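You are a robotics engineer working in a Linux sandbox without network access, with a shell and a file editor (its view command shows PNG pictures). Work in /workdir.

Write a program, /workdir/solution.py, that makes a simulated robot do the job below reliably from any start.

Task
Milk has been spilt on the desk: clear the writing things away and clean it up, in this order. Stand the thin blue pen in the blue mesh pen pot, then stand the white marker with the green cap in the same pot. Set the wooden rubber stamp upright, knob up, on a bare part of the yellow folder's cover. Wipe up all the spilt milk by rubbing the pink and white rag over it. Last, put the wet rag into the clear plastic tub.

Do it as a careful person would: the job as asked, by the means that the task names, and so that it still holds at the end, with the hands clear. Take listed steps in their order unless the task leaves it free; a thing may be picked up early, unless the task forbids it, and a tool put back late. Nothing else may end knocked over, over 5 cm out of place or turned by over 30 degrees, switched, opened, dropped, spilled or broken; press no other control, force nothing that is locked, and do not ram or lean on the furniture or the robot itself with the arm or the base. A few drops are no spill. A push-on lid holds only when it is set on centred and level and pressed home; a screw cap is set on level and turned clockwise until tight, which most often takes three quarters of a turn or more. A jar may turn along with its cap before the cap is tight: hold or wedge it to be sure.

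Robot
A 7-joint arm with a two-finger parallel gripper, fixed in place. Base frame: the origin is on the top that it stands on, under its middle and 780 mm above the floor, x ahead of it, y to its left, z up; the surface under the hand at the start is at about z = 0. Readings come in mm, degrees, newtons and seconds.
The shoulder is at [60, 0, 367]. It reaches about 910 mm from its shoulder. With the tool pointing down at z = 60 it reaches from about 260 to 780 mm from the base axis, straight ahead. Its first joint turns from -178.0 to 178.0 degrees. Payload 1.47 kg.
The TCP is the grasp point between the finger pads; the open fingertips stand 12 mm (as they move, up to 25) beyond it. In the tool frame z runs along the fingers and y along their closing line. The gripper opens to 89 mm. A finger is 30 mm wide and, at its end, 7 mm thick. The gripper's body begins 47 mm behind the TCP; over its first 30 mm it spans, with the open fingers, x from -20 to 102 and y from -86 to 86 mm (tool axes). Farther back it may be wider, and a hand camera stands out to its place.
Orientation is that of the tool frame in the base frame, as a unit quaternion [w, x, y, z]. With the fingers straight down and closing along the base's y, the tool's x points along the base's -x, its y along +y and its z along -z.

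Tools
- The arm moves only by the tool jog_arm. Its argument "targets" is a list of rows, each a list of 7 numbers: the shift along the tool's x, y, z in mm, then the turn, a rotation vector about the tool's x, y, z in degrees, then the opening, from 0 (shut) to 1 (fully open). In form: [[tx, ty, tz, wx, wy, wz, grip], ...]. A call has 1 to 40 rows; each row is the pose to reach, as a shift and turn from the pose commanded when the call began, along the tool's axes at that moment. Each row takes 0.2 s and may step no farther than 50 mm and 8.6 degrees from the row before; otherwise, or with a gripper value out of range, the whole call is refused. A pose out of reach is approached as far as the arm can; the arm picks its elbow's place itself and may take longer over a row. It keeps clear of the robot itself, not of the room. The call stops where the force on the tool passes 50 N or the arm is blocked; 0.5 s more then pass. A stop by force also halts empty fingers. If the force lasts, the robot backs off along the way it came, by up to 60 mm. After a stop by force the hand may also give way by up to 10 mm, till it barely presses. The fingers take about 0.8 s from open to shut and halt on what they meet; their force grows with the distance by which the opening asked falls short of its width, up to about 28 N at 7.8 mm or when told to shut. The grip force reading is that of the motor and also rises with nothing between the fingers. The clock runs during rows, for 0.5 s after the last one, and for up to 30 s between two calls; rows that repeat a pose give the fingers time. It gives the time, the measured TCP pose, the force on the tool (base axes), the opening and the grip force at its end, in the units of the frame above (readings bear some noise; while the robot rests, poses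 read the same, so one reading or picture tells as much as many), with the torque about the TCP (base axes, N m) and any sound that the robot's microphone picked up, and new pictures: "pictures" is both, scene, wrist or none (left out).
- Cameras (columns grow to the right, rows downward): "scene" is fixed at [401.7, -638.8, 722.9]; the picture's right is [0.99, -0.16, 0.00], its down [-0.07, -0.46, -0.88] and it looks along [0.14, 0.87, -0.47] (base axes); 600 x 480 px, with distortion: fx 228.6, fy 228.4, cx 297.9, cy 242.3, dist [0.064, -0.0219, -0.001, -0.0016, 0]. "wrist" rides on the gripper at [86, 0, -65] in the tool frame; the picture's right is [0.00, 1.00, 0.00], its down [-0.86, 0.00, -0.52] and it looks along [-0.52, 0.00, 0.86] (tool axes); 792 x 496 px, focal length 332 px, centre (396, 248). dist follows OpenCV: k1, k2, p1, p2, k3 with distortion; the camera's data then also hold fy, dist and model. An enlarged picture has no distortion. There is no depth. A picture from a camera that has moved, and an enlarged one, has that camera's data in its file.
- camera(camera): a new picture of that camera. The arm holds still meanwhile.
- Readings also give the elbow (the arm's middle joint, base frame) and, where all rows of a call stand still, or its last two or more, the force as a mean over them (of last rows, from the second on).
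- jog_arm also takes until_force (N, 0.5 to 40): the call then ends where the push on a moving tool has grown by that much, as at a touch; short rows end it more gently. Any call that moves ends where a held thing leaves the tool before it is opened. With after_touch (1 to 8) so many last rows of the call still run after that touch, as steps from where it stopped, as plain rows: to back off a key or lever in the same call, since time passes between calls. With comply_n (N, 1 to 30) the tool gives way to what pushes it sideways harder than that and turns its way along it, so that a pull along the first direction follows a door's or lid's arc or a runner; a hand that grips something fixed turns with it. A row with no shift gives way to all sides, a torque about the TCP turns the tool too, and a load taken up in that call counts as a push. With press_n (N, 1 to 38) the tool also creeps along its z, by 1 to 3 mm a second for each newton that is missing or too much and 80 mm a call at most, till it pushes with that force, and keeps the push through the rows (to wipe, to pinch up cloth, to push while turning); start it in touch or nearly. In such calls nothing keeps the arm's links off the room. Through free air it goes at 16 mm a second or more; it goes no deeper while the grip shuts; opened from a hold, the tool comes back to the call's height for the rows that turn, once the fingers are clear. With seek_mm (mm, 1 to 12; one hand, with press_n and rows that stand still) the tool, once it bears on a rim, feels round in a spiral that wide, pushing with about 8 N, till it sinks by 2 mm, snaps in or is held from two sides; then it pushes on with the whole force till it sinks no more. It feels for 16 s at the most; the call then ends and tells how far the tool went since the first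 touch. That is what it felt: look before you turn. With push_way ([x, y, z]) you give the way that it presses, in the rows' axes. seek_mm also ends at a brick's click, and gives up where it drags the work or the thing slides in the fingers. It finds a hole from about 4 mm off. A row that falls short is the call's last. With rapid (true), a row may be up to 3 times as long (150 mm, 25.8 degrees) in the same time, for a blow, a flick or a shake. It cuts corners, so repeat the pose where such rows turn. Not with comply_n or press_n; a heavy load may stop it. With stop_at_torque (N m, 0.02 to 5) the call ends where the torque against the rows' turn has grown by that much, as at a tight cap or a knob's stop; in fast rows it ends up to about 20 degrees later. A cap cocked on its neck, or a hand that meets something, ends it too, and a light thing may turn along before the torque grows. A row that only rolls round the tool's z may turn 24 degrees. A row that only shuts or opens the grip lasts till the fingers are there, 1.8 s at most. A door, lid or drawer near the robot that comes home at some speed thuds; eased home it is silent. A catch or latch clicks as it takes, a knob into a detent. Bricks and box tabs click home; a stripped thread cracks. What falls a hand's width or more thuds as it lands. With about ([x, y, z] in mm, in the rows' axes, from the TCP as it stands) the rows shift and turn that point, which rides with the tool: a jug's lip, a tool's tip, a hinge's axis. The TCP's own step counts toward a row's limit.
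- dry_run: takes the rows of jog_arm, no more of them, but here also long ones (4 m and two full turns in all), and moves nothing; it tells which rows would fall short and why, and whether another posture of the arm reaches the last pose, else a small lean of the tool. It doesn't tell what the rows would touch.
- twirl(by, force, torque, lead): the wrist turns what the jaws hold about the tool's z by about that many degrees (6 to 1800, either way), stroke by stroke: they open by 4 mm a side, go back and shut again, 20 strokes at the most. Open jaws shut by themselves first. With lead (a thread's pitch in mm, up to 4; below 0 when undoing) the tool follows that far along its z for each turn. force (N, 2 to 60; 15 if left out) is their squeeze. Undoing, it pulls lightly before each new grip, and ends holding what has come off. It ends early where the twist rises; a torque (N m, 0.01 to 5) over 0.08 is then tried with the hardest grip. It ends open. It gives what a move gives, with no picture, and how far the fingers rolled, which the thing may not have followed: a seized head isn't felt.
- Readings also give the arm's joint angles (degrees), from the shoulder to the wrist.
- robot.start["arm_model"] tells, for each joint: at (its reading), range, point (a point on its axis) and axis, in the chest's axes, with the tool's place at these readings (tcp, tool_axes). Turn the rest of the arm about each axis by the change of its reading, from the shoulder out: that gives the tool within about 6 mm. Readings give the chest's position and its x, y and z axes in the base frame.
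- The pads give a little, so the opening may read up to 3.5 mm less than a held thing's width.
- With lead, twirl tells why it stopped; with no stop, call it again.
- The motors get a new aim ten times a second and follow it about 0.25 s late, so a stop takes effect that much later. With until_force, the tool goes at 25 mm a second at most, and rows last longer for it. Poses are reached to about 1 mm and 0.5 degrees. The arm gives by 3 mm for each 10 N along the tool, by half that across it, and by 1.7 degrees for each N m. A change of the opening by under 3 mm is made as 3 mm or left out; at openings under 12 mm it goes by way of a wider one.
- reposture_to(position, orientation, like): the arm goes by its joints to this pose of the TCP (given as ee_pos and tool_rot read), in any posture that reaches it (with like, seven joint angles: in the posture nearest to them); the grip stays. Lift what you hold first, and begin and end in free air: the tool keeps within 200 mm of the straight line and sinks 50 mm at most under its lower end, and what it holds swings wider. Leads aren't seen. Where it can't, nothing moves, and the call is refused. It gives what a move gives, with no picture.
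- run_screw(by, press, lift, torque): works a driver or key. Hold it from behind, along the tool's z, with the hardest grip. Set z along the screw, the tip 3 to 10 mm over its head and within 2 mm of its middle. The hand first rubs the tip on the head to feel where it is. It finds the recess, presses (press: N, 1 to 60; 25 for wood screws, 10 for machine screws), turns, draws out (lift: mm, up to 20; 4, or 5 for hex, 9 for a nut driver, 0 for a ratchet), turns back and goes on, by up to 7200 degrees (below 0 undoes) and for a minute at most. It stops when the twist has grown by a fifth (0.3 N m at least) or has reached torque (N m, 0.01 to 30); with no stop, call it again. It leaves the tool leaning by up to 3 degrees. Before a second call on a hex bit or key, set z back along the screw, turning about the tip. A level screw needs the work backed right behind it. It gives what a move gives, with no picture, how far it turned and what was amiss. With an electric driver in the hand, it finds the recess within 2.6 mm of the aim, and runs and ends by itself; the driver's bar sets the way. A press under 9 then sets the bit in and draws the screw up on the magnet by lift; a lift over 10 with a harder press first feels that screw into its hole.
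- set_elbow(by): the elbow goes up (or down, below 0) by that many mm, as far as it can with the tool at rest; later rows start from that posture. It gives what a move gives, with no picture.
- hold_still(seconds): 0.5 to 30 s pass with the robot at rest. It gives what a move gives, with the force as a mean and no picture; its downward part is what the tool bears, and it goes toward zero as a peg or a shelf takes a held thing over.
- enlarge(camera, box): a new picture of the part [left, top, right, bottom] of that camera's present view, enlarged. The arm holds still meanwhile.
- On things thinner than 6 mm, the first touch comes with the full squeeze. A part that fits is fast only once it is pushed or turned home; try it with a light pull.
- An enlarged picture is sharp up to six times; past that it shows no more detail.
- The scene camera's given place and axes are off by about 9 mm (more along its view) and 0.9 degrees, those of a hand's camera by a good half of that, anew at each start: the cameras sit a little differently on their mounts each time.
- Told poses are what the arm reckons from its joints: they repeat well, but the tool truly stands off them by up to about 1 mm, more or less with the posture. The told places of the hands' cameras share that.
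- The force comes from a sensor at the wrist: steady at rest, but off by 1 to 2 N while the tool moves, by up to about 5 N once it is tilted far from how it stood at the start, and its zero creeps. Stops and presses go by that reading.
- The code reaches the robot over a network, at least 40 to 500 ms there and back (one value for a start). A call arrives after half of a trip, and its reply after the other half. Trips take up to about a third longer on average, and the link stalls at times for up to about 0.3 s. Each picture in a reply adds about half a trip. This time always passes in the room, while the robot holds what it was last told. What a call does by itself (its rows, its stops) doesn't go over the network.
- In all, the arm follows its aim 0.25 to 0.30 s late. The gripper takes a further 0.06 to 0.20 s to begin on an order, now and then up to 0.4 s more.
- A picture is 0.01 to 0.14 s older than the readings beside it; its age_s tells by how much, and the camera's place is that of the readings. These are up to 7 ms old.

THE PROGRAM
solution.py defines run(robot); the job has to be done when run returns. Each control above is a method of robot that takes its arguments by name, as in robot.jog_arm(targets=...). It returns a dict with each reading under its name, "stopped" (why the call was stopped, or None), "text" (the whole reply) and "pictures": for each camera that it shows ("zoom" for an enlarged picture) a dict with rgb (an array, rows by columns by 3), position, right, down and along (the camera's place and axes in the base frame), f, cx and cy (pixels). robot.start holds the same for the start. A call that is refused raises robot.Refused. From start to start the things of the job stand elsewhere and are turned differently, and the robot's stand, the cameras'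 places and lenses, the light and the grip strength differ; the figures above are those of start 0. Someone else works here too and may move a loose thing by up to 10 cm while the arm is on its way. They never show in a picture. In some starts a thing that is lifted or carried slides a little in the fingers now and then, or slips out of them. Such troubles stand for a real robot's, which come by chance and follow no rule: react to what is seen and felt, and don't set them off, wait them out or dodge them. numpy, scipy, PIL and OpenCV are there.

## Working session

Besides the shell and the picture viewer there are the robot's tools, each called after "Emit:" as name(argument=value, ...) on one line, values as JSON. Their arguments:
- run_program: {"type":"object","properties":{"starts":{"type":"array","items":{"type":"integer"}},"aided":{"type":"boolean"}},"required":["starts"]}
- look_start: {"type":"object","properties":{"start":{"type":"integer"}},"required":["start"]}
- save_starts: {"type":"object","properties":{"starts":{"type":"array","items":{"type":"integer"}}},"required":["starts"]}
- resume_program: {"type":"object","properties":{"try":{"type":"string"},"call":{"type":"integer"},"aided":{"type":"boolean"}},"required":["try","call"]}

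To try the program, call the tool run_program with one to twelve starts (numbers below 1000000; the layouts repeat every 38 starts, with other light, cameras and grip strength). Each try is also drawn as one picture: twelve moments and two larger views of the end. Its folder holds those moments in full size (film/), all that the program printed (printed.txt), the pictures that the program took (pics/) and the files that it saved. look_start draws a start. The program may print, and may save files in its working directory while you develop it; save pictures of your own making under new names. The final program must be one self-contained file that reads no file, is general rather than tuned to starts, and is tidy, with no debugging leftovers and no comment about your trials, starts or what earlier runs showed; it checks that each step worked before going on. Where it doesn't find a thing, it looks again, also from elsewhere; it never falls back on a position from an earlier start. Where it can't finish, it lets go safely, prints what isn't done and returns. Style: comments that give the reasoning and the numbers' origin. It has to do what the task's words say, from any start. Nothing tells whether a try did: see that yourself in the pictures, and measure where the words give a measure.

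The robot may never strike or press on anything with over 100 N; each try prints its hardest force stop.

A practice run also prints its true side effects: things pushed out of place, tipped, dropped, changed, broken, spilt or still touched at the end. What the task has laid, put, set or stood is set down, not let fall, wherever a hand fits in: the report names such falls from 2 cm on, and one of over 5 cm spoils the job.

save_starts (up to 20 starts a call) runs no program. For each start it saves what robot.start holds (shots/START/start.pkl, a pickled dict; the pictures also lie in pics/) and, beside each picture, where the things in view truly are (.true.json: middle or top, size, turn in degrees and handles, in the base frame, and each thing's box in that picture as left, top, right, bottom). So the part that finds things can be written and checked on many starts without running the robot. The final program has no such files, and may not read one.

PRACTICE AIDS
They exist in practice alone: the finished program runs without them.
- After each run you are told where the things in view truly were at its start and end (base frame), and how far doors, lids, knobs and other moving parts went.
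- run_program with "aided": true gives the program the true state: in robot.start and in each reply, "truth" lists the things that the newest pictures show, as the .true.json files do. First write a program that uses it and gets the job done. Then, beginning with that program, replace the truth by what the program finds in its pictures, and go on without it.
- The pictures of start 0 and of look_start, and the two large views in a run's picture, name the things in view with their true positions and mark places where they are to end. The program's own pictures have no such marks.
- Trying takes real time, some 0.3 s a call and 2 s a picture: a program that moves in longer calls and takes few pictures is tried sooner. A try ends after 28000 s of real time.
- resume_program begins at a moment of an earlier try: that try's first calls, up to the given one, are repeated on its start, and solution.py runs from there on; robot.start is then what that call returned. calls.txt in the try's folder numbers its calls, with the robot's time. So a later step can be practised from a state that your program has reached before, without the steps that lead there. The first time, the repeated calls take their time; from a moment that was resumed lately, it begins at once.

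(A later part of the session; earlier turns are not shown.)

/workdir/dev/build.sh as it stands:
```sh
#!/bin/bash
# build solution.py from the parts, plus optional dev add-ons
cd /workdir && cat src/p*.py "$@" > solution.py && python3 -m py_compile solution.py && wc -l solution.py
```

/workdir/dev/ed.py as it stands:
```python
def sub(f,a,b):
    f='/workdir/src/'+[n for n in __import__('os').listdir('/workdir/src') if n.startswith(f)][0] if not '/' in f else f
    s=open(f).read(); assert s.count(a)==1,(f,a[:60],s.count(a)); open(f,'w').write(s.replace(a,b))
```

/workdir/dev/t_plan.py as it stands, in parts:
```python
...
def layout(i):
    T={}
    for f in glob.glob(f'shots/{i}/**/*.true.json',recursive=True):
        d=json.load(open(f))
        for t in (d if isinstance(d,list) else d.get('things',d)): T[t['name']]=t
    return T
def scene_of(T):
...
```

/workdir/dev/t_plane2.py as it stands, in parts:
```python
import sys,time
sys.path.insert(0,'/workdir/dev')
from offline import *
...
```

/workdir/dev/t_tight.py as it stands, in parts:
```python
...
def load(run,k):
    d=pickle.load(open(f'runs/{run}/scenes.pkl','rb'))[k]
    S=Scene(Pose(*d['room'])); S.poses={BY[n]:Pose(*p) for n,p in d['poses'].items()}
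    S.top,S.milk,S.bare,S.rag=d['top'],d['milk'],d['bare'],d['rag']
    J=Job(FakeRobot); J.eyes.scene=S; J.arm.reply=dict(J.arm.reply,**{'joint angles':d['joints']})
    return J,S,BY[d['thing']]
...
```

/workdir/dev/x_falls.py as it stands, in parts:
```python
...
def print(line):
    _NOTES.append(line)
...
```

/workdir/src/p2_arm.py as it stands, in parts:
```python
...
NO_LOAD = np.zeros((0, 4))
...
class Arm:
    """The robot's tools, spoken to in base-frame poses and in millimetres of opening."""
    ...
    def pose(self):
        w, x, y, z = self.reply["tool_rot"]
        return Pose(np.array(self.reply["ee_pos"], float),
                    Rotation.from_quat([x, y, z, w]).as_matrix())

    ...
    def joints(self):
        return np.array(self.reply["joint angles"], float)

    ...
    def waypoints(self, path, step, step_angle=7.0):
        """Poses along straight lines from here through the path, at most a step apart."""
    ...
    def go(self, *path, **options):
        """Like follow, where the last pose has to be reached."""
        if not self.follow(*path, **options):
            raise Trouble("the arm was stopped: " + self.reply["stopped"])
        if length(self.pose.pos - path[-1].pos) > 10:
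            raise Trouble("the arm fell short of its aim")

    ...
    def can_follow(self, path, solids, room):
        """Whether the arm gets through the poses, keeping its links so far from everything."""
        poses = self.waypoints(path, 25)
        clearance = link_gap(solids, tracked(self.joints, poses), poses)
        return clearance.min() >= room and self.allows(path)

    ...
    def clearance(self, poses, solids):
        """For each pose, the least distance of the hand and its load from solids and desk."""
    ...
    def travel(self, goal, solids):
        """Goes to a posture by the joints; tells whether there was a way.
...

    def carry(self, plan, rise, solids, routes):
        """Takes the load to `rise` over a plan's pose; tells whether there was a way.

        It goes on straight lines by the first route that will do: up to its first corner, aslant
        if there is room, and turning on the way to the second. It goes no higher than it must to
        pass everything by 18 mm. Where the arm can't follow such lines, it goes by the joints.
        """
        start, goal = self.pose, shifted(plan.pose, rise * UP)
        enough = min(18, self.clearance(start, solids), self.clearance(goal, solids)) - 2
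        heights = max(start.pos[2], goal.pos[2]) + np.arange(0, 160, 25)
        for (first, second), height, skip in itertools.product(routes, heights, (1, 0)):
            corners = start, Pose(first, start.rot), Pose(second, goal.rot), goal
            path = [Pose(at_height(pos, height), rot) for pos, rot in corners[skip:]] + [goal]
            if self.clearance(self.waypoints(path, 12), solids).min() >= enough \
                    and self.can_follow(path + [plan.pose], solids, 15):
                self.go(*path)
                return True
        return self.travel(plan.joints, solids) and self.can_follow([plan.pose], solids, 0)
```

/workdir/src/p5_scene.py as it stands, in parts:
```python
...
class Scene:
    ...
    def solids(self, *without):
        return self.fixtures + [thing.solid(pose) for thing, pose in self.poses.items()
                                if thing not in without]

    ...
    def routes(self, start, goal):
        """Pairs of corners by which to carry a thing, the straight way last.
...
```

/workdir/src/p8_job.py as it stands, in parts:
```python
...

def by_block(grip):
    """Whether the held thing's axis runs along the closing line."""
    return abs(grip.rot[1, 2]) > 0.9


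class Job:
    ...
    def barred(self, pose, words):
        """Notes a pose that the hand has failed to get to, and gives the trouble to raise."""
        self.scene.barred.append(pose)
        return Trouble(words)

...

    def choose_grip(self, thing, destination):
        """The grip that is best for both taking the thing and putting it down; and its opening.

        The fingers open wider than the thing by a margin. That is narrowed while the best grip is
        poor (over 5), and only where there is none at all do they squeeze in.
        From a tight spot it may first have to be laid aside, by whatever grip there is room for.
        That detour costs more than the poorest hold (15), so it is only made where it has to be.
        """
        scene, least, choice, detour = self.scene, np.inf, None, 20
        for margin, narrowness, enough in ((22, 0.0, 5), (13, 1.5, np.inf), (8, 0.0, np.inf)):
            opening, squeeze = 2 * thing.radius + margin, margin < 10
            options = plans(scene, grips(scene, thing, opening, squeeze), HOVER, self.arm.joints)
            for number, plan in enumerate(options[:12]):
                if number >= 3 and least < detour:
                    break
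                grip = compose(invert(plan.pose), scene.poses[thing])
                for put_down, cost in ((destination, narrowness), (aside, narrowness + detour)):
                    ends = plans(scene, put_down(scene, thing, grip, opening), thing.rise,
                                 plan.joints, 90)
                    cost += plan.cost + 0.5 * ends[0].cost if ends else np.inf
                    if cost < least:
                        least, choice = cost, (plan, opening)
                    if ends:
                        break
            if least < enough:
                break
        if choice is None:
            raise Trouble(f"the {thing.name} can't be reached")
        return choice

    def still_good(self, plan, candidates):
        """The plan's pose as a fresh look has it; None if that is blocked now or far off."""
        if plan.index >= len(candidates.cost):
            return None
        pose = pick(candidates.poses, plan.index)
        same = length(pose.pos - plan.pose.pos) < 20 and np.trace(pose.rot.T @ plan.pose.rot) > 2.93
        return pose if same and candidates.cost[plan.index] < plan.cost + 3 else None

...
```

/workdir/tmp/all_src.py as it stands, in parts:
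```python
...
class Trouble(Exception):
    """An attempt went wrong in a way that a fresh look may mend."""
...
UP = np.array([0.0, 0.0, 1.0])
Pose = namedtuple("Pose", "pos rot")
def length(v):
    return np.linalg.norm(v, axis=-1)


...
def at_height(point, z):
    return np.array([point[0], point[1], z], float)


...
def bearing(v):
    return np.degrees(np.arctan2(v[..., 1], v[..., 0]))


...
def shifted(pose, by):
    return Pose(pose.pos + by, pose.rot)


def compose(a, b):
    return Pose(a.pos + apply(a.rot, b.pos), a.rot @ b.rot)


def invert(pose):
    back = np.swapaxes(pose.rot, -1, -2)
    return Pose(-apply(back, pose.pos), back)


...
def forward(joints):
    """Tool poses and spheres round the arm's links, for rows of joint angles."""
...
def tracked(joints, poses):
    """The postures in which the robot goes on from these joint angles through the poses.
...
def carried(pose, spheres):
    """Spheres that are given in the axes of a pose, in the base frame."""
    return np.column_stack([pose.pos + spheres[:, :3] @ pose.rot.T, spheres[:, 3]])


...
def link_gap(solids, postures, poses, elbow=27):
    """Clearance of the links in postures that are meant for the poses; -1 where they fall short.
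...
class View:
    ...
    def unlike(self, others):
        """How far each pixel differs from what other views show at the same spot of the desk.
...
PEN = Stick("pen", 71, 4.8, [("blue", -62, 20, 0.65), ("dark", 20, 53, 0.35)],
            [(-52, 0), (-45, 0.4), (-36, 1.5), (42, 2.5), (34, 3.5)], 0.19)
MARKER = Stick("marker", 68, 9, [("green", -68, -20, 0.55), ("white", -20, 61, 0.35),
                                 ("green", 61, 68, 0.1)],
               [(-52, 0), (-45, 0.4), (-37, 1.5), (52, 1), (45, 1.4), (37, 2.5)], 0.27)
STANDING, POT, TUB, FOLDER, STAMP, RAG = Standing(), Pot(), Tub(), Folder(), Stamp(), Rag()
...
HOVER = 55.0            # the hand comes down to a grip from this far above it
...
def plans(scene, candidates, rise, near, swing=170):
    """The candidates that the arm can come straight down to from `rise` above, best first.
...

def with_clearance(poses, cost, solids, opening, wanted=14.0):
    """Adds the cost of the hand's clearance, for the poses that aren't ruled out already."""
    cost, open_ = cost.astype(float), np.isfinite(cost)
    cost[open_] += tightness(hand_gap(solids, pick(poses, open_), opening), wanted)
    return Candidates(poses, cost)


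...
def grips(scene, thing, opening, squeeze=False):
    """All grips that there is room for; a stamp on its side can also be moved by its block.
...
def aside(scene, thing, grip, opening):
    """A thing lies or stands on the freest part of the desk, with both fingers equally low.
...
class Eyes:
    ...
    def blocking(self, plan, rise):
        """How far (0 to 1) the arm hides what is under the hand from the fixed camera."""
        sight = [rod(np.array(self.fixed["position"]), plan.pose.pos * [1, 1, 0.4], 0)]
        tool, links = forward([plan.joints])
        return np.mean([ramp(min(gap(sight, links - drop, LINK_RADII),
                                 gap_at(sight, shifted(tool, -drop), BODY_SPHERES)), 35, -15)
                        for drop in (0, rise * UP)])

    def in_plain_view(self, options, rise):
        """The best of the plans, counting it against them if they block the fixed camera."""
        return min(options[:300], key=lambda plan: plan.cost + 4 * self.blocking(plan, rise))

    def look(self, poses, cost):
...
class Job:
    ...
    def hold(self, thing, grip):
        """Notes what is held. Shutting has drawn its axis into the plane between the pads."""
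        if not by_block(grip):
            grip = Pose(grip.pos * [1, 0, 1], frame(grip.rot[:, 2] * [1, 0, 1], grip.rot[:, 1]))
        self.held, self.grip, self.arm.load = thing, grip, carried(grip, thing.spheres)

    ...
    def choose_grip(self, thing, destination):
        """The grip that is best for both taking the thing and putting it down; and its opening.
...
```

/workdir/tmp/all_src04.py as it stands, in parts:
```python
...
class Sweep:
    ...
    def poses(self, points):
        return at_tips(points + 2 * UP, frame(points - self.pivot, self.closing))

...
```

```bash
cd /workdir && cat > dev/t_carry.py <<'EOF'
# how often a carry has no straight way, and whether another put-down has one (offline, true layouts)
import sys; sys.path.insert(0,'dev')
from t_plan import *
class Fake(FakeRobot):
    dry_run=staticmethod(lambda targets:{})
def stand(arm,joints,width):
    p=forward(np.array(joints,float))[0]; x,y,z,w=Rotation.from_matrix(p.rot).as_quat()
    arm.reply={'ee_pos':p.pos.tolist(),'tool_rot':[w,x,y,z],'joint angles':list(joints),'gripper_width':width}
def straight(arm,plan,rise,solids,routes,why=None):
    start, goal = arm.pose, shifted(plan.pose, rise * UP)
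    enough = min(18, arm.clearance(start, solids), arm.clearance(goal, solids)) - 2
    heights = max(start.pos[2], goal.pos[2]) + np.arange(0, 160, 25)
    for (k,(first, second)), height, skip in itertools.product(enumerate(routes), heights, (1, 0)):
        corners = start, Pose(first, start.rot), Pose(second, goal.rot), goal
        path = [Pose(at_height(pos, height), rot) for pos, rot in corners[skip:]] + [goal]
        if arm.clearance(arm.waypoints(path, 12), solids).min() >= enough:
            if arm.can_follow(path + [plan.pose], solids, 15): return k,round(height)
            if why is not None and not why:
                P=arm.waypoints(path+[plan.pose],25); Q=tracked(arm.joints,P); g=link_gap(solids,Q,P); b=int(np.argmax(g<15))
                why.append(f'fails at {b}/{len(g)} gap {g[b]:.0f} q {np.round(Q[b]).astype(int).tolist()}')
if __name__=='__main__':
  rng=np.random.default_rng(int(sys.argv[1]))
  for i in map(int,sys.argv[2:]) if len(sys.argv)>2 else range(38):
    T=layout(i); S=scene_of(T)
    J=Job(Fake); J.eyes.scene=S; J.eyes.fixed=pickle.load(open(f'shots/{i}/start.pkl','rb'))['pictures']['scene']; arm=J.arm
    for th,dest in ((PEN,into_pot),(MARKER,into_pot),(STAMP,onto_cover)):
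        b=bearing(S.poses[th].pos)
        stand(arm,[b,-10,0,100,0,65,rng.uniform(-170,170)],88.8); arm.load=NO_LOAD
        try: p,o=J.choose_grip(th,dest)
        except Trouble as e: print(i,th.name,'FAIL'); continue
        grip=compose(invert(p.pose),S.poses.pop(th)); stand(arm,p.joints,2*th.radius); J.hold(th,grip)
        O=plans(S,dest(S,th,J.grip,2*th.radius+20),th.rise,p.joints,90)
        O=sorted(O[:300],key=lambda plan: plan.cost + 4 * J.eyes.blocking(plan, th.rise)); e=O[0]
        why=[]; t0=time.time(); r=straight(arm,e,th.rise,S.solids(),S.routes(arm.pose.pos,e.pose.pos),why)
        line=f'{i} {th.name} {r} {time.time()-t0:.1f}s'
        if r is None:
            line+=f' from {np.round(p.joints).astype(int).tolist()} to {np.round(e.joints).astype(int).tolist()} {why} cost {e.cost:.1f} n {len(O)}'
            for k,e2 in list(enumerate(O))[1::6][:25]:
                r=straight(arm,e2,th.rise,S.solids(),S.routes(arm.pose.pos,e2.pose.pos))
                if r: line+=f' -> option {k} cost {e2.cost:.1f} {r}'; break
        print(line,flush=True)
        S.poses[th]=compose(e.pose,grip)
EOF
(OMP_NUM_THREADS=1 timeout 500 python dev/t_carry.py 1 $(seq 0 18) > tmp/carry1.txt 2>&1 &) ; OMP_NUM_THREADS=1 timeout 500 python dev/t_carry.py 2 $(seq 19 37) > tmp/carry2.txt 2>&1; sleep 5; cat tmp/carry1.txt tmp/carry2.txt | grep -vE "^[0-9]+ [a-z]+ \(" | cut -c1-260; cat tmp/carry1.txt tmp/carry2.txt | grep -E "^[0-9]+ [a-z]+ \(" | awk '{print $2,$3}' | sort | uniq -c; grep -n "JOINT_LOW\s*=\|JOINT_HIGH\s*=" src/p1*.py
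```

```text
5 marker None 0.8s from [29, 37, 0, 124, 72, -19, -46] to [-24, 33, 0, 93, 18, 106, 17] ['fails at 1/33 gap -1 q [45, 32, -18, 126, 83, -11, -53]'] cost 4.4 n 247
10 stamp None 0.5s from [-69, 28, 0, 114, 27, 60, 33] to [-15, 50, 0, 79, -33, 49, -75] ['fails at 23/36 gap -1 q [22, 34, -42, 125, 45, 8, 183]'] cost 2.9 n 152 -> option 43 cost 3.1 (0, 157)
15 marker None 0.7s from [31, 34, 0, 135, 71, -26, -41] to [-20, 37, 0, 90, 47, 89, 41] ['fails at 14/32 gap -1 q [-13, 42, 23, 75, 178, -64, -139]'] cost 5.3 n 189
16 marker None 0.6s from [6, 62, 0, 61, 14, 73, 21] to [70, 34, -45, 153, 72, -42, 6] ['fails at 9/34 gap -1 q [8, 38, -3, 68, 11, 85, 27]'] cost 5.4 n 188 -> option 19 cost 8.5 (0, 291)
21 marker None 0.6s from [-3, 28, 0, 126, 46, 43, -141] to [8, -21, 0, 165, -91, 44, -46] ['fails at 24/34 gap 14 q [-11, -34, 29, 164, -63, 39, -65]'] cost 6.5 n 240 -> option 1 cost 6.7 (0, 292)
24 marker None 0.7s from [13, 68, 0, 51, -19, 72, 140] to [-35, 30, 0, 106, 52, 90, 37] ['fails at 7/31 gap -1 q [9, 45, 4, 65, -16, 77, 134]'] cost 5.3 n 212 -> option 13 cost 9.3 (0, 240)
26 marker None 0.7s from [2, 35, 0, 110, 15, 45, 82] to [55, 40, -35, 156, 57, -61, 21] ['fails at 35/37 gap -1 q [9, 23, 1, 152, -129, 72, 176]'] cost 5.2 n 132 -> option 7 cost 7.2 (0, 290)
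28 marker None 0.7s from [93, 35, 0, 131, 90, -27, -39] to [34, 20, 0, 117, 71, 59, 49] ['fails at 14/33 gap -1 q [33, 33, 28, 88, 176, -48, -120]'] cost 4.2 n 170
     28 marker (0,
      1 marker (2,
     35 pen (0,
      1 pen (1,
      1 pen (2,
     35 stamp (0,
156:JOINT_LOW = np.array([-175, -116, -175, -3, -175, -95, -175.0])
157:JOINT_HIGH = np.array([175, 118, 175, 181, 175, 178, 175.0])
```

```bash
cd /workdir && cat > tmp/dbg.py <<'EOF'
import sys; sys.path.insert(0,'dev')
import t_carry as C
from t_carry import *
orig=C.straight
def straight2(arm,plan,rise,solids,routes,why=None):
    start, goal = arm.pose, shifted(plan.pose, rise * UP)
    enough = min(18, arm.clearance(start, solids), arm.clearance(goal, solids)) - 2
    heights = max(start.pos[2], goal.pos[2]) + np.arange(0, 160, 25)
    for (k,(first, second)), height, skip in itertools.product(enumerate(routes), heights[::3], (1, 0)):
        corners = start, Pose(first, start.rot), Pose(second, goal.rot), goal
        path = [Pose(at_height(pos, height), rot) for pos, rot in corners[skip:]] + [goal]
        c=arm.clearance(arm.waypoints(path, 12), solids).min()
        P=arm.waypoints(path+[plan.pose],25); Q=tracked(arm.joints,P); g=link_gap(solids,Q,P); b=int(np.argmax(g<15))
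        print(k,round(height),skip,f'c {c:.0f}/{enough:.0f} at {b}/{len(g)} bad {(g<15).sum()} gap {g[b]:.1f} miss {length(forward(Q[b])[0].pos-P.pos[b]):.1f} q {np.round(Q[b]).astype(int).tolist()} end {np.round(Q[-1]).astype(int).tolist()} g {g[-1]:.0f}')
rng=np.random.default_rng(1)
i=16
T=layout(i); S=scene_of(T)
J=Job(Fake); J.eyes.scene=S; J.eyes.fixed=pickle.load(open(f'shots/{i}/start.pkl','rb'))['pictures']['scene']; arm=J.arm
for th,dest in ((PEN,into_pot),(MARKER,into_pot)):
    stand(arm,[6,-10,0,100,0,65,20],88.8); arm.load=NO_LOAD
    p,o=J.choose_grip(th,dest)
    grip=compose(invert(p.pose),S.poses.pop(th)); stand(arm,p.joints,2*th.radius); J.hold(th,grip)
    O=plans(S,dest(S,th,J.grip,2*th.radius+20),th.rise,p.joints,90)
    O=sorted(O[:300],key=lambda plan: plan.cost + 4 * J.eyes.blocking(plan, th.rise)); e=O[0]
    if th is MARKER: print(p.joints,e.joints); straight2(arm,e,th.rise,S.solids(),S.routes(arm.pose.pos,e.pose.pos))
    S.poses[th]=compose(e.pose,grip)
EOF
OMP_NUM_THREADS=1 python tmp/dbg.py; grep -n "\.carry(\|\.travel(\|come_over(" src/*.py; grep -n "def set_aside" -A16 src/p*.py; grep -n "def recover" -A30 src/p*.py | cut -d- -f3-
```

```text
[ 4.25 59.41  0.   65.84 18.47 69.97 15.8 ] [ 45.58  42.6  -38.58  97.67 -24.1   90.85 135.29]
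0 241 1 c 17/15 at 0/36 bad 0 gap 195.3 miss 0.0 q [4, 57, 0, 66, 18, 72, 16] end [40, 55, -32, 95, -20, 82, 142] g 143
0 241 0 c 17/15 at 0/37 bad 0 gap 195.2 miss 0.0 q [4, 57, 0, 66, 18, 72, 16] end [40, 55, -32, 95, -20, 82, 142] g 143
0 316 1 c 17/15 at 0/41 bad 0 gap 195.4 miss 0.0 q [4, 57, 0, 66, 18, 72, 16] end [35, 53, -25, 95, -25, 84, 145] g 148
0 316 0 c 17/15 at 0/42 bad 0 gap 195.3 miss 0.0 q [4, 57, 0, 66, 18, 72, 16] end [35, 53, -25, 95, -25, 84, 145] g 148
0 391 1 c 17/15 at 12/47 bad 1 gap -1.0 miss 6.8 q [2, 52, 2, 30, 16, 111, 28] end [31, 52, -21, 94, -28, 85, 147] g 150
0 391 0 c 17/15 at 11/48 bad 3 gap -1.0 miss 1.4 q [2, 56, 1, 27, 17, 111, 28] end [30, 52, -20, 94, -29, 86, 148] g 151
1 241 1 c 17/15 at 0/34 bad 0 gap 195.3 miss 0.0 q [4, 57, 0, 66, 18, 72, 16] end [40, 55, -31, 95, -21, 82, 142] g 143
1 241 0 c 17/15 at 0/35 bad 0 gap 195.2 miss 0.0 q [4, 57, 0, 66, 18, 72, 16] end [40, 55, -31, 95, -21, 82, 142] g 143
1 316 1 c 17/15 at 0/39 bad 0 gap 195.4 miss 0.0 q [4, 57, 0, 66, 18, 72, 16] end [34, 53, -25, 95, -26, 84, 145] g 148
1 316 0 c 17/15 at 0/40 bad 0 gap 195.3 miss 0.0 q [4, 57, 0, 66, 18, 72, 16] end [34, 53, -25, 95, -26, 84, 145] g 148
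1 391 1 c 17/15 at 12/45 bad 1 gap -1.0 miss 6.8 q [2, 52, 2, 30, 16, 111, 28] end [31, 52, -20, 94, -29, 86, 147] g 151
1 391 0 c 17/15 at 11/46 bad 3 gap -1.0 miss 1.4 q [2, 56, 1, 27, 17, 111, 28] end [29, 52, -19, 94, -30, 86, 148] g 152
2 241 1 c 17/15 at 0/33 bad 0 gap 195.2 miss 0.0 q [4, 57, 0, 66, 18, 72, 16] end [39, 55, -31, 95, -21, 82, 142] g 143
2 241 0 c 17/15 at 0/34 bad 0 gap 195.2 miss 0.0 q [4, 57, 0, 66, 18, 72, 16] end [39, 55, -31, 95, -21, 82, 142] g 143
2 316 1 c 17/15 at 0/38 bad 0 gap 195.3 miss 0.0 q [4, 57, 0, 66, 18, 72, 16] end [34, 53, -24, 94, -26, 84, 146] g 148
2 316 0 c 17/15 at 0/39 bad 0 gap 195.3 miss 0.0 q [4, 57, 0, 66, 18, 72, 16] end [34, 53, -24, 94, -26, 84, 146] g 148
2 391 1 c 17/15 at 11/44 bad 2 gap -1.0 miss 1.4 q [2, 56, 1, 27, 17, 111, 28] end [30, 52, -19, 94, -29, 86, 148] g 151
2 391 0 c 17/15 at 11/45 bad 3 gap -1.0 miss 1.4 q [2, 56, 1, 27, 17, 111, 28] end [29, 52, -18, 94, -30, 86, 148] g 152
src/p2_arm.py:210:    def come_over(self, plan, rise, height, solids):
src/p2_arm.py:217:        if len(free) and self.travel(free[-1], solids) and self.can_follow([plan.pose], solids, 0):
src/p2_arm.py:219:        return self.travel(plan.joints, solids)
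src/p2_arm.py:238:        return self.travel(plan.joints, solids) and self.can_follow([plan.pose], solids, 0)
src/p7_eyes.py:81:            if arm.travel(option.joints, solids):
src/p8_job.py:169:        if not arm.come_over(plan, HOVER, 185, self.scene.solids()):
src/p8_job.py:210:            if not arm.carry(plan, thing.rise, scene.solids(), routes):
src/p8_job.py:315:        if not arm.travel(joints, scene.solids()):
src/p9_run.py:35:    def set_aside(self):
src/p9_run.py-36-        """Empties the hand onto the free desk, which it feels for: the load may have shifted."""
src/p9_run.py-37-        if self.held is RAG:
src/p9_run.py-38-            self.lay_rag(rag_aside)
src/p9_run.py-39-        elif self.held is not None:
src/p9_run.py-40-            opening = 2 * self.held.radius + 20
src/p9_run.py-41-            self.arm.touch_down(self.bring_over(aside, None, opening), 35)
src/p9_run.py-42-            self.release(None, opening, 70)
src/p9_run.py-43-
src/p9_run.py-44-    def give_up(self):
src/p9_run.py-45-        """Leaves the hand empty and clear. A wet rag is best left in the tub."""
src/p9_run.py-46-        if self.held is RAG and self.rubs:
src/p9_run.py-47-            self.persist(self.stow_rag, 2)
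src/p9_run.py-48-        if self.held is not None:
src/p9_run.py-49-            self.persist(self.set_aside, 3)
src/p9_run.py-50-
src/p9_run.py-51-
src/p9_run.py:4:    def recover(self):
        """Gets the hand up and clear, with whatever it truly holds, ready for a fresh survey."""
        arm = self.arm
        self.stale = True
        for _ in range(2):      # the load may also slip out on the way up
            if self.held is not None and not self.still_holds():
                self.let_go(max(arm.width + 15, 25))
            # From 290 mm on, even a pen that hangs by its end clears what stands in the pot.
            rise = (220 if self.held is None else 290) - arm.pose.pos[2]
            if rise > 5:
                arm.follow(*arm.way_up(rise), speed=90)
        if self.held is None:
            arm.set_jaws(FULL_OPENING)

    def persist(self, step, attempts=10):
        """Tries a step until it has been seen to work; tells whether it did.

        A picture that shows too little can upset the arithmetic; that calls for a new look too.
        """
        for _ in range(attempts):
            try:
                if self.stale:
                    self.eyes.survey(self.held)
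                    self.stale = False
                step()
                return True
            except (Trouble, self.robot.Refused, ValueError, LookupError, cv2.error) as trouble:
                print(f"Trying again: {trouble}")
                self.recover()
        return False
```

```bash
cd /workdir && cat > tmp/dbg.py <<'EOF'
import sys; sys.path.insert(0,'dev')
from t_carry import *
for i,a,b in ((16,[6, 62, 0, 61, 14, 73, 21],[70, 34, -45, 153, 72, -42, 6]),(24,[13, 68, 0, 51, -19, 72, 140],[-35, 30, 0, 106, 52, 90, 37])):
    S=scene_of(layout(i)); arm=Arm(Fake); stand(arm,a,18); goal=forward(np.array(b,float))[0]; start=arm.pose
    first,second=S.routes(start.pos,goal.pos)[0]; h=max(start.pos[2],goal.pos[2])
    corners = start, Pose(first, start.rot), Pose(second, goal.rot), goal
    path = [Pose(at_height(pos, h), rot) for pos, rot in corners[1:]] + [goal]
    P=arm.waypoints(path,25); Q=tracked(arm.joints,P); g=link_gap([],Q,P)
    print(np.round([p.pos for p in path]), start.pos)
    for k in range(0,len(g),1 if i==16 else 3): print(k,np.round(P.pos[k]),np.round(Q[k]).astype(int).tolist(),round(length(forward(Q[k])[0].pos-P.pos[k]),1),round(g[k]))
EOF
OMP_NUM_THREADS=1 python tmp/dbg.py | head -60; sed -n 296,345p src/p8_job.py
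```

```text
[[673. 116. 240.]
 [490.  38. 240.]
 [490. -78. 240.]
 [490. -78. 240.]] [672.43 116.42  83.61]
0 [672. 116. 106.] [6, 60, 0, 61, 14, 75, 21] 0.0 300
1 [673. 116. 128.] [6, 58, 0, 61, 14, 77, 22] 0.0 322
2 [673. 116. 151.] [6, 56, 0, 61, 14, 79, 22] 0.0 344
3 [673. 116. 173.] [6, 54, 0, 60, 14, 82, 23] 0.0 366
4 [673. 116. 195.] [6, 53, 0, 59, 13, 84, 23] 0.0 388
5 [673. 116. 217.] [6, 52, 0, 57, 13, 87, 24] 0.0 410
6 [673. 116. 240.] [6, 51, 0, 54, 13, 90, 25] 0.0 419
7 [659. 110. 240.] [8, 40, -2, 73, 11, 77, 26] 3.2 -1
8 [645. 104. 240.] [11, 32, -4, 86, 8, 67, 28] 0.1 439
9 [631.  98. 240.] [15, 26, -6, 98, 4, 57, 33] 0.0 438
10 [617.  92. 240.] [19, 20, -9, 107, -1, 48, 39] 0.0 428
11 [603.  86. 240.] [23, 15, -12, 116, -9, 41, 48] 0.1 413
12 [589.  80. 240.] [27, 12, -15, 123, -20, 35, 59] 0.1 398
13 [575.  74. 240.] [31, 8, -18, 128, -34, 32, 74] 0.2 385
14 [561.  68. 240.] [35, 6, -21, 133, -49, 32, 89] 0.1 375
15 [546.  62. 240.] [37, 3, -22, 136, -63, 34, 105] 0.1 367
16 [532.  56. 240.] [39, 2, -21, 140, -74, 39, 118] 0.1 360
17 [518.  50. 240.] [41, 1, -20, 143, -82, 46, 129] 0.1 351
18 [504.  44. 240.] [43, 1, -18, 146, -87, 53, 138] 0.0 340
19 [490.  38. 240.] [45, 2, -16, 148, -89, 60, 146] 0.0 326
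20 [490.  15. 240.] [43, 0, -18, 150, -93, 59, 146] 0.0 327
21 [490.  -8. 240.] [41, -2, -20, 152, -97, 57, 147] 0.0 327
22 [490. -31. 240.] [39, -3, -22, 153, -102, 56, 147] 0.0 328
23 [490. -55. 240.] [37, -4, -25, 154, -106, 54, 148] 0.0 329
24 [490. -78. 240.] [34, -5, -27, 155, -111, 52, 148] 0.0 329
25 [490. -78. 240.] [34, -5, -27, 155, -111, 52, 148] 0.0 329
[[720.  81. 242.]
 [523.  38. 242.]
 [523. -87. 242.]
 [523. -87. 242.]] [720.05  81.74  82.93]
0 [720.  82. 106.] [13, 66, 0, 52, -19, 74, 139] 0.0 289
3 [720.  81. 174.] [13, 60, 0, 51, -19, 80, 138] 0.0 355
6 [720.  81. 242.] [13, 58, 0, 43, -18, 89, 135] 0.1 387
9 [675.  71. 242.] [0, 33, 9, 86, -7, 61, 125] 0.0 439
12 [629.  61. 242.] [-17, 22, 19, 106, 15, 49, 100] 0.0 407
15 [584.  51. 242.] [-32, 18, 27, 117, 40, 52, 70] 0.0 374
18 [538.  42. 242.] [-44, 21, 28, 121, 54, 66, 47] 0.0 335
21 [523. -12. 242.] [-50, 26, 25, 117, 50, 76, 41] 0.0 318
24 [523. -87. 242.] [-53, 32, 22, 107, 44, 83, 42] 0.0 317
        self.check_held()

    def lay_rag(self, destination, target=None):
        """Lowers the hanging rag slowly, so that it folds up under the fingers."""
        pose = self.bring_over(destination, target, 40.0)
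        self.arm.go(shifted(pose, 60 * UP), speed=50)
        self.arm.follow(pose, until_force=6)
        self.release(target, 40.0, 110)

    def rub(self, wet):
        """Lands the rag beside the wet and rubs two zigzags that cross; tells if it found a way."""
        arm, scene, chart = self.arm, self.scene, self.scene.chart
        if self.held is None:
            self.pinch_rag()
        area = chart.points[chart.grown(wet, 10)]
        sweep = best_sweep(scene, area, wet, arm.joints)
        if sweep is None:
            return False
        landing, joints = sweep.landing(wet)
        if not arm.travel(joints, scene.solids()):
            raise Trouble("there is no way to the spill")
        self.check_held()
        self.review(sweep.hub)
        now = sweep.landing(wet)
        if now is None or length(now[0] - landing) > 1:
            raise Trouble("something has come into the way of the rag")
        arm.go(shifted(sweep.poses(landing), 38 * UP), speed=60)
        arm.touch_down(shifted(sweep.poses(landing), 2 * UP), 3)
        self.rubs, crossed = self.rubs + 1, True
        for angle in bearing(sweep.hub) + np.array([0, 90]):
            self.check_held()
            self.review(sweep.hub)
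            path = sweep.strokes(area, angle)
            arm.wipe(sweep.poses(path), scene.solids())
            crossed = crossed & chart.swept(path, 18)      # the rag cleans about 25 mm to each side
        # Whether its fringe has cleaned what the fingers can't get to is left to the eye.
        self.rubbed = self.rubbed | (crossed if (crossed & wet).sum() > 0.2 * wet.sum() else wet)
        arm.go(shifted(arm.pose, RAG.rise * UP), speed=90)
        self.check_held()
        return True

    def wipe_milk(self):
        """A thin film hardly shows: all of the spill is rubbed, and then whatever still shows."""
        self.need()
        scene = self.scene
        while not self.wiped:
            seen = self.eyes.look_for_milk()
            scene.milk = scene.milk | seen
            wet = seen | scene.chart.opened(scene.milk & ~self.rubbed, 3)
            if wet.any() and self.rubs < 10 and self.rub(wet):
```

```bash
cd /workdir && python - <<'EOF'
import sys; sys.path.insert(0,'/workdir/dev')
from ed import sub
sub('p2','''        poses = self.waypoints(path, 25)
        clearance = link_gap''','''        poses = self.waypoints(path, 20, 3.5)
        clearance = link_gap''')
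s=open('src/p2_arm.py').read()
a=s.index('    def carry(self, plan, rise, solids, routes):')
s=s[:a]+'''    def straight_way(self, plan, rise, solids, routes):
        """A way on straight lines that takes the load to `rise` over a plan's pose, or None.

        It follows the first route that will do: up to its first corner, aslant if there is room,
        and turning on the way to the second. It is no higher than it must be to pass everything
        by 18 mm.
        """
        start, goal = self.pose, shifted(plan.pose, rise * UP)
        enough = min(18, self.clearance(start, solids), self.clearance(goal, solids)) - 2
        heights = max(start.pos[2], goal.pos[2]) + np.arange(0, 160, 25)
        for (first, second), height, skip in itertools.product(routes, heights, (1, 0)):
            corners = start, Pose(first, start.rot), Pose(second, goal.rot), goal
            path = [Pose(at_height(pos, height), rot) for pos, rot in corners[skip:]] + [goal]
            if self.clearance(self.waypoints(path, 12), solids).min() >= enough \\
                    and self.can_follow(path + [plan.pose], solids, 15):
                return path
        return None


class ImaginedArm(Arm):
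    """The arm as it will stand once it has lifted a thing by a plan; only to reckon with."""
    pose = joints = width = None

    def __init__(self, plan, rise, thing, grip):
        self.pose, self.joints = shifted(plan.pose, rise * UP), plan.joints
        self.width, self.load, self.limp = 2 * thing.radius, carried(grip, thing.spheres), False

    def allows(self, path):
        return True
'''
open('src/p2_arm.py','w').write(s)
sub('p7','''        """The best of the plans, counting it against them if they block the fixed camera."""
        return min(options[:300], key=lambda plan: plan.cost + 4 * self.blocking(plan, rise))
''','''        """The plans in a new order, which counts it against them to block the fixed camera."""
        return sorted((plan._replace(cost=plan.cost + 4 * self.blocking(plan, rise))
                       for plan in options[:300]), key=lambda plan: plan.cost)
''')
EOF
grep -n "in_plain_view\|plan\.cost" src/*.py; sed -n 262,296p src/p8_job.py
```

```text
src/p7_eyes.py:72:    def in_plain_view(self, options, rise):
src/p7_eyes.py:74:        return sorted((plan._replace(cost=plan.cost + 4 * self.blocking(plan, rise))
src/p7_eyes.py:75:                       for plan in options[:300]), key=lambda plan: plan.cost)
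src/p8_job.py:132:                    cost += plan.cost + 0.5 * ends[0].cost if ends else np.inf
src/p8_job.py:149:        return pose if same and candidates.cost[plan.index] < plan.cost + 3 else None
src/p8_job.py:208:            plan = self.eyes.in_plain_view(options, thing.rise)
    def stand_pen(self):
        self.need(PEN, POT)
        self.place(PEN, into_pot, POT, self.scene.in_pot)

    def stand_marker(self):
        self.need(MARKER, POT)
        self.place(MARKER, into_pot, POT, self.scene.in_pot)

    def set_stamp(self):
        self.need(STAMP)
        self.place(STAMP, onto_cover, FOLDER, self.scene.on_bare_cover)

    # Rag and milk

    def check_rag(self, views):
        if self.scene.rag_has_moved(views):
            raise Trouble("the rag is no longer where it was")

    def pinch_rag(self):
        """Gathers a fold between the fingers and lifts the rag until it hangs free."""
        arm, scene, opening = self.arm, self.scene, 70.0
        if scene.rag is None:
            raise Trouble("the rag is nowhere to be seen")
        options = plans(scene, pinches(scene, opening), HOVER, arm.joints)
        if not options:
            raise Trouble("the rag can't be reached")
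        pose = options[0].pose
        self.check_rag(self.reach_for(RAG, options[0], opening))
        arm.follow(pose, until_force=12)
        self.check_rag(self.review(pose.pos))
        arm.set_jaws(0)
        self.held, arm.load, arm.limp = RAG, RAG.spheres, True
        self.check_held()
        arm.go(shifted(arm.pose, RAG.rise * UP), speed=90)
        self.check_held()
```

```bash
cd /workdir && python - <<'EOF'
import sys; sys.path.insert(0,'/workdir/dev')
from ed import sub
sub('p7','''        return sorted((plan._replace(cost=plan.cost + 4 * self.blocking(plan, rise))
                       for plan in options[:300]), key=lambda plan: plan.cost)
''','''        return sorted(options[:300], key=lambda plan: plan.cost + 4 * self.blocking(plan, rise))
''')
sub('p6','''def with_clearance(''','''def unlike(plan, others):
    """Whether a plan's posture differs from each of the others' by 25 degrees in some joint."""
    return all(np.abs(plan.joints - other.joints).max() > 25 for other in others)


def first_carry(scene, arm, thing, options):
    """The first of the good plans that a thing can be carried to on straight lines, and the way.

    Failing that, it is the first plan and no way: the arm then has to swing there by its joints.
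    """
    tried, solids = [], scene.solids(thing)
    for plan in options:
        if len(tried) < 6 and plan.cost < options[0].cost + 5 and unlike(plan, tried):
            tried.append(plan)
            routes = scene.routes(arm.pose.pos, plan.pose.pos)
            way = arm.straight_way(plan, thing.rise, solids, routes)
            if way:
                return plan, way
    return options[0], None


def with_clearance(''')
s=open('src/p8_job.py').read()
a=s.index('    def choose_grip(self'); b=s.index('    def still_good(self')
s=s[:a]+'''    def cost_after(self, thing, plan, opening, destination):
        """What it costs to put a thing down from a grip, and whether the arm has to swing.

        A swing is fast and high, and would fling a thing that slips: it counts as a poor grip.
        From a tight spot the thing may first have to be laid aside. That detour costs more than
        the poorest hold (15), so it is only made where it has to be.
        """
        scene = self.scene
        grip = compose(invert(plan.pose), scene.poses[thing])
        for put_down, cost in ((destination, 0), (aside, DETOUR)):
            ends = plans(scene, put_down(scene, thing, grip, opening), thing.rise, plan.joints, 90)
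            if ends:
                end, way = first_carry(scene, ImaginedArm(plan, HOVER, thing, grip), thing, ends)
                return cost + 0.5 * end.cost + (0 if way else 5), not way
        return np.inf, False

    def choose_grip(self, thing, destination):
        """The grip that is best for both taking the thing and putting it down; and its opening.

        The fingers open wider than the thing by a margin. That is narrowed while the best grip is
        poor (over 5), and only where there is none at all do they squeeze in.
        """
        scene, least, choice = self.scene, np.inf, None
        for margin, narrowness, enough in ((22, 0.0, 5), (13, 1.5, np.inf), (8, 0.0, np.inf)):
            opening, squeeze = 2 * thing.radius + margin, margin < 10
            options = plans(scene, grips(scene, thing, opening, squeeze), HOVER, self.arm.joints)
            swung, tried = [], 0
            for plan in options:
                if plan.cost + narrowness > least or tried == 12 \\
                        or (tried >= len(swung) + 3 and least < DETOUR):
                    break
                if unlike(plan, swung):
                    cost, swings = self.cost_after(thing, plan, opening, destination)
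                    cost, swung, tried = cost + plan.cost + narrowness, swung + [plan] * swings, \\
                        tried + 1
                    if cost < least:
                        least, choice = cost, (plan, opening)
            if least < enough:
                break
        if choice is None:
            raise Trouble(f"the {thing.name} can't be reached")
        return choice

'''+s[b:]
open('src/p8_job.py','w').write(s)
sub('p8','''            plan = self.eyes.in_plain_view(options, thing.rise)
            routes = scene.routes(arm.pose.pos, plan.pose.pos)
            if not arm.carry(plan, thing.rise, scene.solids(), routes):
                scene.barred.append(plan.pose)
                continue
''','''            plan, way = first_carry(scene, arm, thing, self.eyes.in_plain_view(options, thing.rise))
            if way:
                arm.go(*way)
            elif not (arm.travel(plan.joints, scene.solids())
                      and arm.can_follow([plan.pose], scene.solids(), 0)):
                scene.barred.append(plan.pose)
                continue
''')
sub('p8','''def by_block(grip):''','''DETOUR = 20.0      # the cost of laying a thing aside on its way


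def by_block(grip):''')
EOF
grep -n "def solids" -A22 src/p5*.py; sed -n 1,12p src/p8_job.py
```

```text
90:    def solids(self, *without):
91-        return self.fixtures + [thing.solid(pose) for thing, pose in self.poses.items()
92-                                if thing not in without]
93-
94-    def on_cover(self, points):
95-        return onto(self.poses[FOLDER], points)
96-
97-    def inside_cover(self, points):
98-        folder = self.poses[FOLDER]
99-        local = (self.on_cover(points) - folder.pos) @ folder.rot[:, :2]
100-        return -outside(np.abs(local) - FOLDER.half)
101-
102-    def bare_room(self, points):
103-        """How far the points lie from the paper and from the cover's edge."""
104-        return lookup(self.bare, self.chart.cell(points))
105-
106-    def free_spots(self, wet):
107-        """Places all over the desk, and how far each lies from its edge, the wet and all things."""
108-        room = self.chart.depth(self.top if wet is None else self.top & ~wet)[::6, ::6]
109-        spots = self.chart.points[::6, ::6][room > 0]
110-        return spots, np.minimum(room[room > 0], gap(self.solids(), spots[:, None] + 10 * UP, 0))
111-
112-    def routes(self, start, goal):


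# ----------------------------------------------------------------------------------
# The job
# ----------------------------------------------------------------------------------

DETOUR = 20.0      # the cost of laying a thing aside on its way


def by_block(grip):
    """Whether the held thing's axis runs along the closing line."""
    return abs(grip.rot[1, 2]) > 0.9
```

```bash
cd /workdir && python - <<'EOF'
s=open('src/p8_job.py').read()
a=s.index('            swung, tried = [], 0'); b=s.index('                    if cost < least:\n                        least, choice = cost, (plan, opening)')
s=s[:a]+'''            swung, others = [], []
            for plan in options:
                if plan.cost + narrowness > least or len(swung + others) == 12 \\
                        or (len(others) >= 3 and least < DETOUR):
                    break
                if unlike(plan, swung):
                    cost, swings = self.cost_after(thing, plan, opening, destination)
                    (swung if swings else others).append(plan)
                    cost += plan.cost + narrowness
'''+s[b:]
open('src/p8_job.py','w').write(s)
EOF
cat > dev/t_carry2.py <<'EOF'
# new planner: share of swings, grip costs, time (offline, true layouts)
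import sys; sys.path.insert(0,'dev')
from t_carry import *
rng=np.random.default_rng(int(sys.argv[1]))
for i in map(int,sys.argv[2:]):
    T=layout(i); S=scene_of(T)
    J=Job(Fake); J.eyes.scene=S; J.eyes.fixed=pickle.load(open(f'shots/{i}/start.pkl','rb'))['pictures']['scene']; arm=J.arm; line=f'{i:2d} '
    for th,dest in ((PEN,into_pot),(MARKER,into_pot),(STAMP,onto_cover)):
        b=bearing(S.poses[th].pos); t0=time.time()
        stand(arm,[b,-10,0,100,0,65,rng.uniform(-170,170)],88.8); arm.load=NO_LOAD
        try: p,o=J.choose_grip(th,dest)
        except Trouble as e: line+=f'{th.name} FAIL | '; continue
        best=plans(S,grips(S,th,2*th.radius+22),HOVER,arm.joints)
        t1=time.time()-t0
        grip=compose(invert(p.pose),S.poses.pop(th)); stand(arm,p.joints,2*th.radius); J.hold(th,grip)
        O=J.eyes.in_plain_view(plans(S,dest(S,th,J.grip,2*th.radius+20),th.rise,p.joints,90),th.rise)
        e,way=first_carry(S,arm,th,O)
        line+=f"{th.name[:3]} {p.cost:.1f}({best[0].cost if best else 99:.1f}) o{o-2*th.radius:.0f} +{e.cost:.1f}({O[0].cost:.1f}) b{J.eyes.blocking(e,th.rise):.1f} {'' if way else 'SWING'} {t1:.0f}s | "
        S.poses[th]=compose(e.pose,grip)
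    print(line,flush=True)
EOF
(OMP_NUM_THREADS=1 timeout 560 python dev/t_carry2.py 1 $(seq 0 18) > tmp/carry1.txt 2>&1 &) ; OMP_NUM_THREADS=1 timeout 560 python dev/t_carry2.py 2 $(seq 19 37) > tmp/carry2.txt 2>&1; sleep 8; cat tmp/carry1.txt tmp/carry2.txt
```

```text
 0 pen 2.9(2.9) o22 +2.4(2.4) b0.0  5s | mar 0.1(0.1) o22 +5.5(5.5) b0.3  5s | sta 0.1(0.1) o22 +2.1(2.1) b0.1  2s | 
 1 pen 1.1(1.0) o22 +1.3(1.3) b0.0  6s | mar 0.3(0.3) o22 +5.8(5.8) b0.0  7s | sta 0.1(0.1) o22 +2.4(2.4) b0.0  3s | 
 2 pen 1.0(1.0) o22 +1.3(1.3) b0.0  13s | mar 0.4(0.2) o22 +7.0(7.0) b0.0  6s | sta 1.5(1.5) o22 +2.4(2.4) b0.0  2s | 
 3 pen 4.2(4.2) o22 +3.6(3.6) b0.1  9s | mar 0.5(0.5) o22 +5.5(5.5) b0.1  5s | sta 0.4(0.4) o22 +2.0(2.0) b0.0  3s | 
 4 pen 2.8(2.8) o22 +2.4(2.4) b0.0  5s | mar 0.5(0.5) o22 +6.4(6.4) b0.0  5s | sta 0.3(0.3) o22 +2.4(2.4) b0.0  3s | 
 5 pen 0.4(0.4) o22 +3.2(3.2) b0.0  6s | mar 0.5(0.4) o22 +5.6(5.6) b0.2  13s | sta 0.4(0.4) o22 +2.2(2.2) b0.0  2s | 
 6 pen 2.6(2.6) o22 +3.1(3.1) b0.0  5s | mar 1.1(1.0) o22 +8.4(8.4) b0.0  8s | sta 0.2(0.2) o22 +2.6(2.6) b0.0  3s | 
 7 pen 0.8(0.8) o22 +1.1(1.1) b0.0  5s | mar 0.2(0.2) o22 +4.6(4.6) b0.1  5s | sta 1.0(1.0) o22 +2.4(2.4) b0.0  3s | 
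 8 pen 3.8(3.6) o22 +3.5(3.5) b0.0  11s | mar 0.1(0.1) o22 +6.2(6.2) b1.0  5s | sta 0.3(0.3) o22 +2.3(2.3) b0.0  3s | 
 9 pen 0.3(0.3) o22 +1.3(1.3) b0.0  8s | mar 0.3(0.2) o22 +5.0(5.0) b0.0  6s | sta 0.9(0.9) o22 +2.7(2.7) b0.0  3s | 
10 pen 0.5(0.4) o22 +1.2(1.2) b0.0  6s | mar 2.3(2.1) o22 +4.7(4.7) b0.4  7s | sta 0.2(0.2) o22 +2.9(2.9) b0.6  3s | 
11 pen 3.1(3.1) o22 +1.3(1.3) b0.0  6s | mar 0.3(0.3) o22 +7.6(7.6) b0.0  6s | sta 0.7(0.7) o22 +2.3(2.3) b0.0  3s | 
12 pen 0.8(0.8) o22 +1.1(1.1) b0.0  6s | mar 1.7(1.5) o22 +5.9(5.9) b0.0  5s | sta 0.0(0.0) o22 +2.4(2.4) b0.0  3s | 
13 pen 0.2(0.2) o22 +1.1(1.1) b0.2  6s | mar 0.4(0.4) o22 +5.8(5.8) b0.0  5s | sta 0.4(0.4) o22 +2.5(2.5) b0.0  3s | 
14 pen 0.9(0.9) o22 +1.2(1.2) b0.0  6s | mar 0.3(0.3) o22 +4.9(4.9) b0.5  5s | sta 0.3(0.3) o22 +2.9(2.9) b0.0  3s | 
15 pen 0.9(0.9) o22 +1.0(1.0) b0.0  6s | mar 1.2(0.8) o22 +6.0(6.0) b0.0  22s | sta 0.1(0.1) o22 +2.2(2.2) b0.0  3s | 
16 pen 0.9(0.9) o22 +1.6(1.6) b0.0  6s | mar 0.5(0.5) o22 +5.4(5.4) b0.0  6s | sta 0.3(0.3) o22 +2.2(2.2) b0.0  3s | 
17 pen 2.2(2.2) o22 +3.3(3.3) b0.0  6s | mar 1.3(1.3) o22 +5.3(5.3) b0.5  6s | sta 0.5(0.5) o22 +2.5(2.5) b0.0  3s | 
19 pen 0.8(0.8) o22 +1.3(1.3) b0.0  5s | mar 1.4(1.4) o22 +5.5(5.5) b0.2  5s | sta 0.5(0.5) o22 +2.4(2.4) b0.0  3s | 
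20 pen 3.8(99.0) o13 +1.5(1.5) b0.0  7s | mar 2.1(1.8) o22 +5.4(5.4) b0.0  9s | sta 0.1(0.1) o22 +2.0(2.0) b0.0  3s | 
21 pen 0.2(0.2) o22 +1.6(1.6) b0.0  6s | mar 0.3(0.3) o22 +7.0(7.0) b0.0  6s | sta 0.1(0.1) o22 +1.7(1.7) b0.0  3s | 
22 pen 3.0(3.0) o22 +2.9(2.9) b0.0  5s | mar 0.2(0.2) o22 +8.3(8.3) b0.0  5s | sta 0.2(0.2) o22 +2.4(2.4) b0.1  3s | 
23 pen 3.4(3.4) o22 +2.6(2.6) b0.0  6s | mar 1.2(1.1) o22 +4.0(4.0) b0.4  5s | sta 1.5(1.5) o22 +2.6(2.6) b0.0  3s | 
24 pen 0.4(0.4) o22 +1.1(1.1) b0.0  6s | mar 0.5(0.4) o22 +5.3(5.3) b0.5  5s | sta 0.1(0.1) o22 +2.3(2.3) b0.0  3s | 
25 pen 0.5(0.5) o22 +1.6(1.6) b0.0  6s | mar 0.2(0.2) o22 +7.1(7.1) b0.0  8s | sta 0.2(0.2) o22 +2.1(2.1) b0.0  3s | 
26 pen 0.2(0.2) o22 +1.9(1.9) b0.0  5s | mar 1.0(1.0) o22 +7.0(5.2) b0.0  6s | sta 0.5(0.5) o22 +2.5(2.5) b0.0  3s | 
27 pen 3.1(3.1) o22 +2.1(2.1) b0.0  5s | mar 0.5(0.4) o22 +4.9(4.9) b0.8  5s | sta 0.1(0.1) o22 +2.4(2.4) b0.0  3s | 
28 pen 3.0(3.0) o22 +2.7(2.7) b0.0  6s | mar 1.6(1.2) o22 +6.8(6.8) b0.2  20s | sta 1.3(1.1) o22 +2.9(2.9) b0.0  3s | 
29 pen 4.5(4.5) o22 +6.2(6.2) b0.0  9s | mar 0.2(0.1) o22 +3.8(3.8) b0.4  6s | sta 0.1(0.1) o22 +2.4(2.4) b0.0  3s | 
30 pen 3.4(3.4) o22 +2.4(2.4) b0.0  6s | mar 0.2(0.1) o22 +6.3(6.3) b0.0  6s | sta 0.2(0.2) o22 +2.4(2.4) b0.0  3s | 
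31 pen 2.9(2.9) o22 +1.5(1.5) b0.0  5s | mar 0.2(0.2) o22 +4.2(4.2) b0.1  5s | sta 0.6(0.6) o22 +2.4(2.4) b0.0  3s | 
32 pen 2.1(2.1) o22 +2.0(2.0) b0.0  6s | mar 0.5(0.5) o22 +5.7(5.7) b0.4  6s | sta 0.1(0.1) o22 +2.1(2.1) b0.0  3s | 
33 pen 2.5(2.5) o22 +2.9(2.9) b0.1  6s | mar 0.5(0.4) o22 +4.3(4.3) b0.0  7s | sta 0.1(0.1) o22 +2.3(2.3) b0.0  3s | 
34 pen 1.8(1.8) o22 +2.9(2.9) b0.0  6s | mar 0.9(0.9) o22 +8.1(8.1) b0.0  10s | sta 0.4(0.4) o22 +2.2(2.2) b0.0  3s | 
35 pen 1.8(1.5) o22 +2.2(2.2) b0.0  6s | mar 0.1(0.1) o22 +7.9(7.9) b0.0  7s | sta 3.0(3.0) o22 +2.8(2.8) b0.0  3s | 
36 pen 1.8(1.8) o22 +1.4(1.4) b0.0  6s | mar 1.3(1.2) o22 +3.9(3.9) b0.0  6s | sta 0.1(0.1) o22 +2.5(2.5) b0.1  3s | 
37 pen 0.3(0.3) o22 +1.4(1.4) b0.0  5s | mar 0.4(0.4) o22 +6.5(6.5) b0.0  6s | sta 0.2(0.2) o22 +2.1(2.1) b0.0  3s | 
```

```bash
cd /workdir && dev/build.sh && python dev/tidy.py && cp solution.py bak/solution_v10.py && rm -rf bak/src17 && cp -r src bak/src17 && md5sum solution.py; tail -2 tmp/carry1.txt; cat > dev/swings.py <<'EOF'
import glob,re,sys
for d in sorted(sum([glob.glob('runs/'+a) for a in sys.argv[1:]],[])):
    L=[l.split() for l in open(d+'/calls.txt')]
    code={'jog_arm':'j','camera':'c','enlarge':'e','dry_run':'d','reposture_to':'R','hold_still':'h'}
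    s=''.join(code.get(l[3],'?') for l in L if len(l)>3)
    ms=list(re.finditer(r'hj{1,2}d{1,3}jce?(d*)(.)',s))
    print(d[5:], len(ms), [(m.end(),s[m.end()-1:m.end()+8]) for m in ms if m.group(2)=='R'], end=' | ')
EOF
```

```text
2570 solution.py
unused arg into_tub rag
unused arg into_tub grip
unused arg rag_aside rag
unused arg rag_aside grip
unused arg allows path
2571 lines; Counter()
2522         """Tries a step until it has been seen to work; tells whether it did.
8d4b38f24cf866e1fe0fe463f4d9dc19  solution.py
17 pen 2.2(2.2) o22 +3.3(3.3) b0.0  6s | mar 1.3(1.3) o22 +5.3(5.3) b0.5  6s | sta 0.5(0.5) o22 +2.5(2.5) b0.0  3s | 
18 pen 2.1(2.1) o22 +2.7(2.7) b0.2  6s | mar 2.3(2.3) o22 +7.2(6.5) b0.0  19s | sta 0.7(0.7) o22 +2.4(2.4) b0.0  4s | 
```

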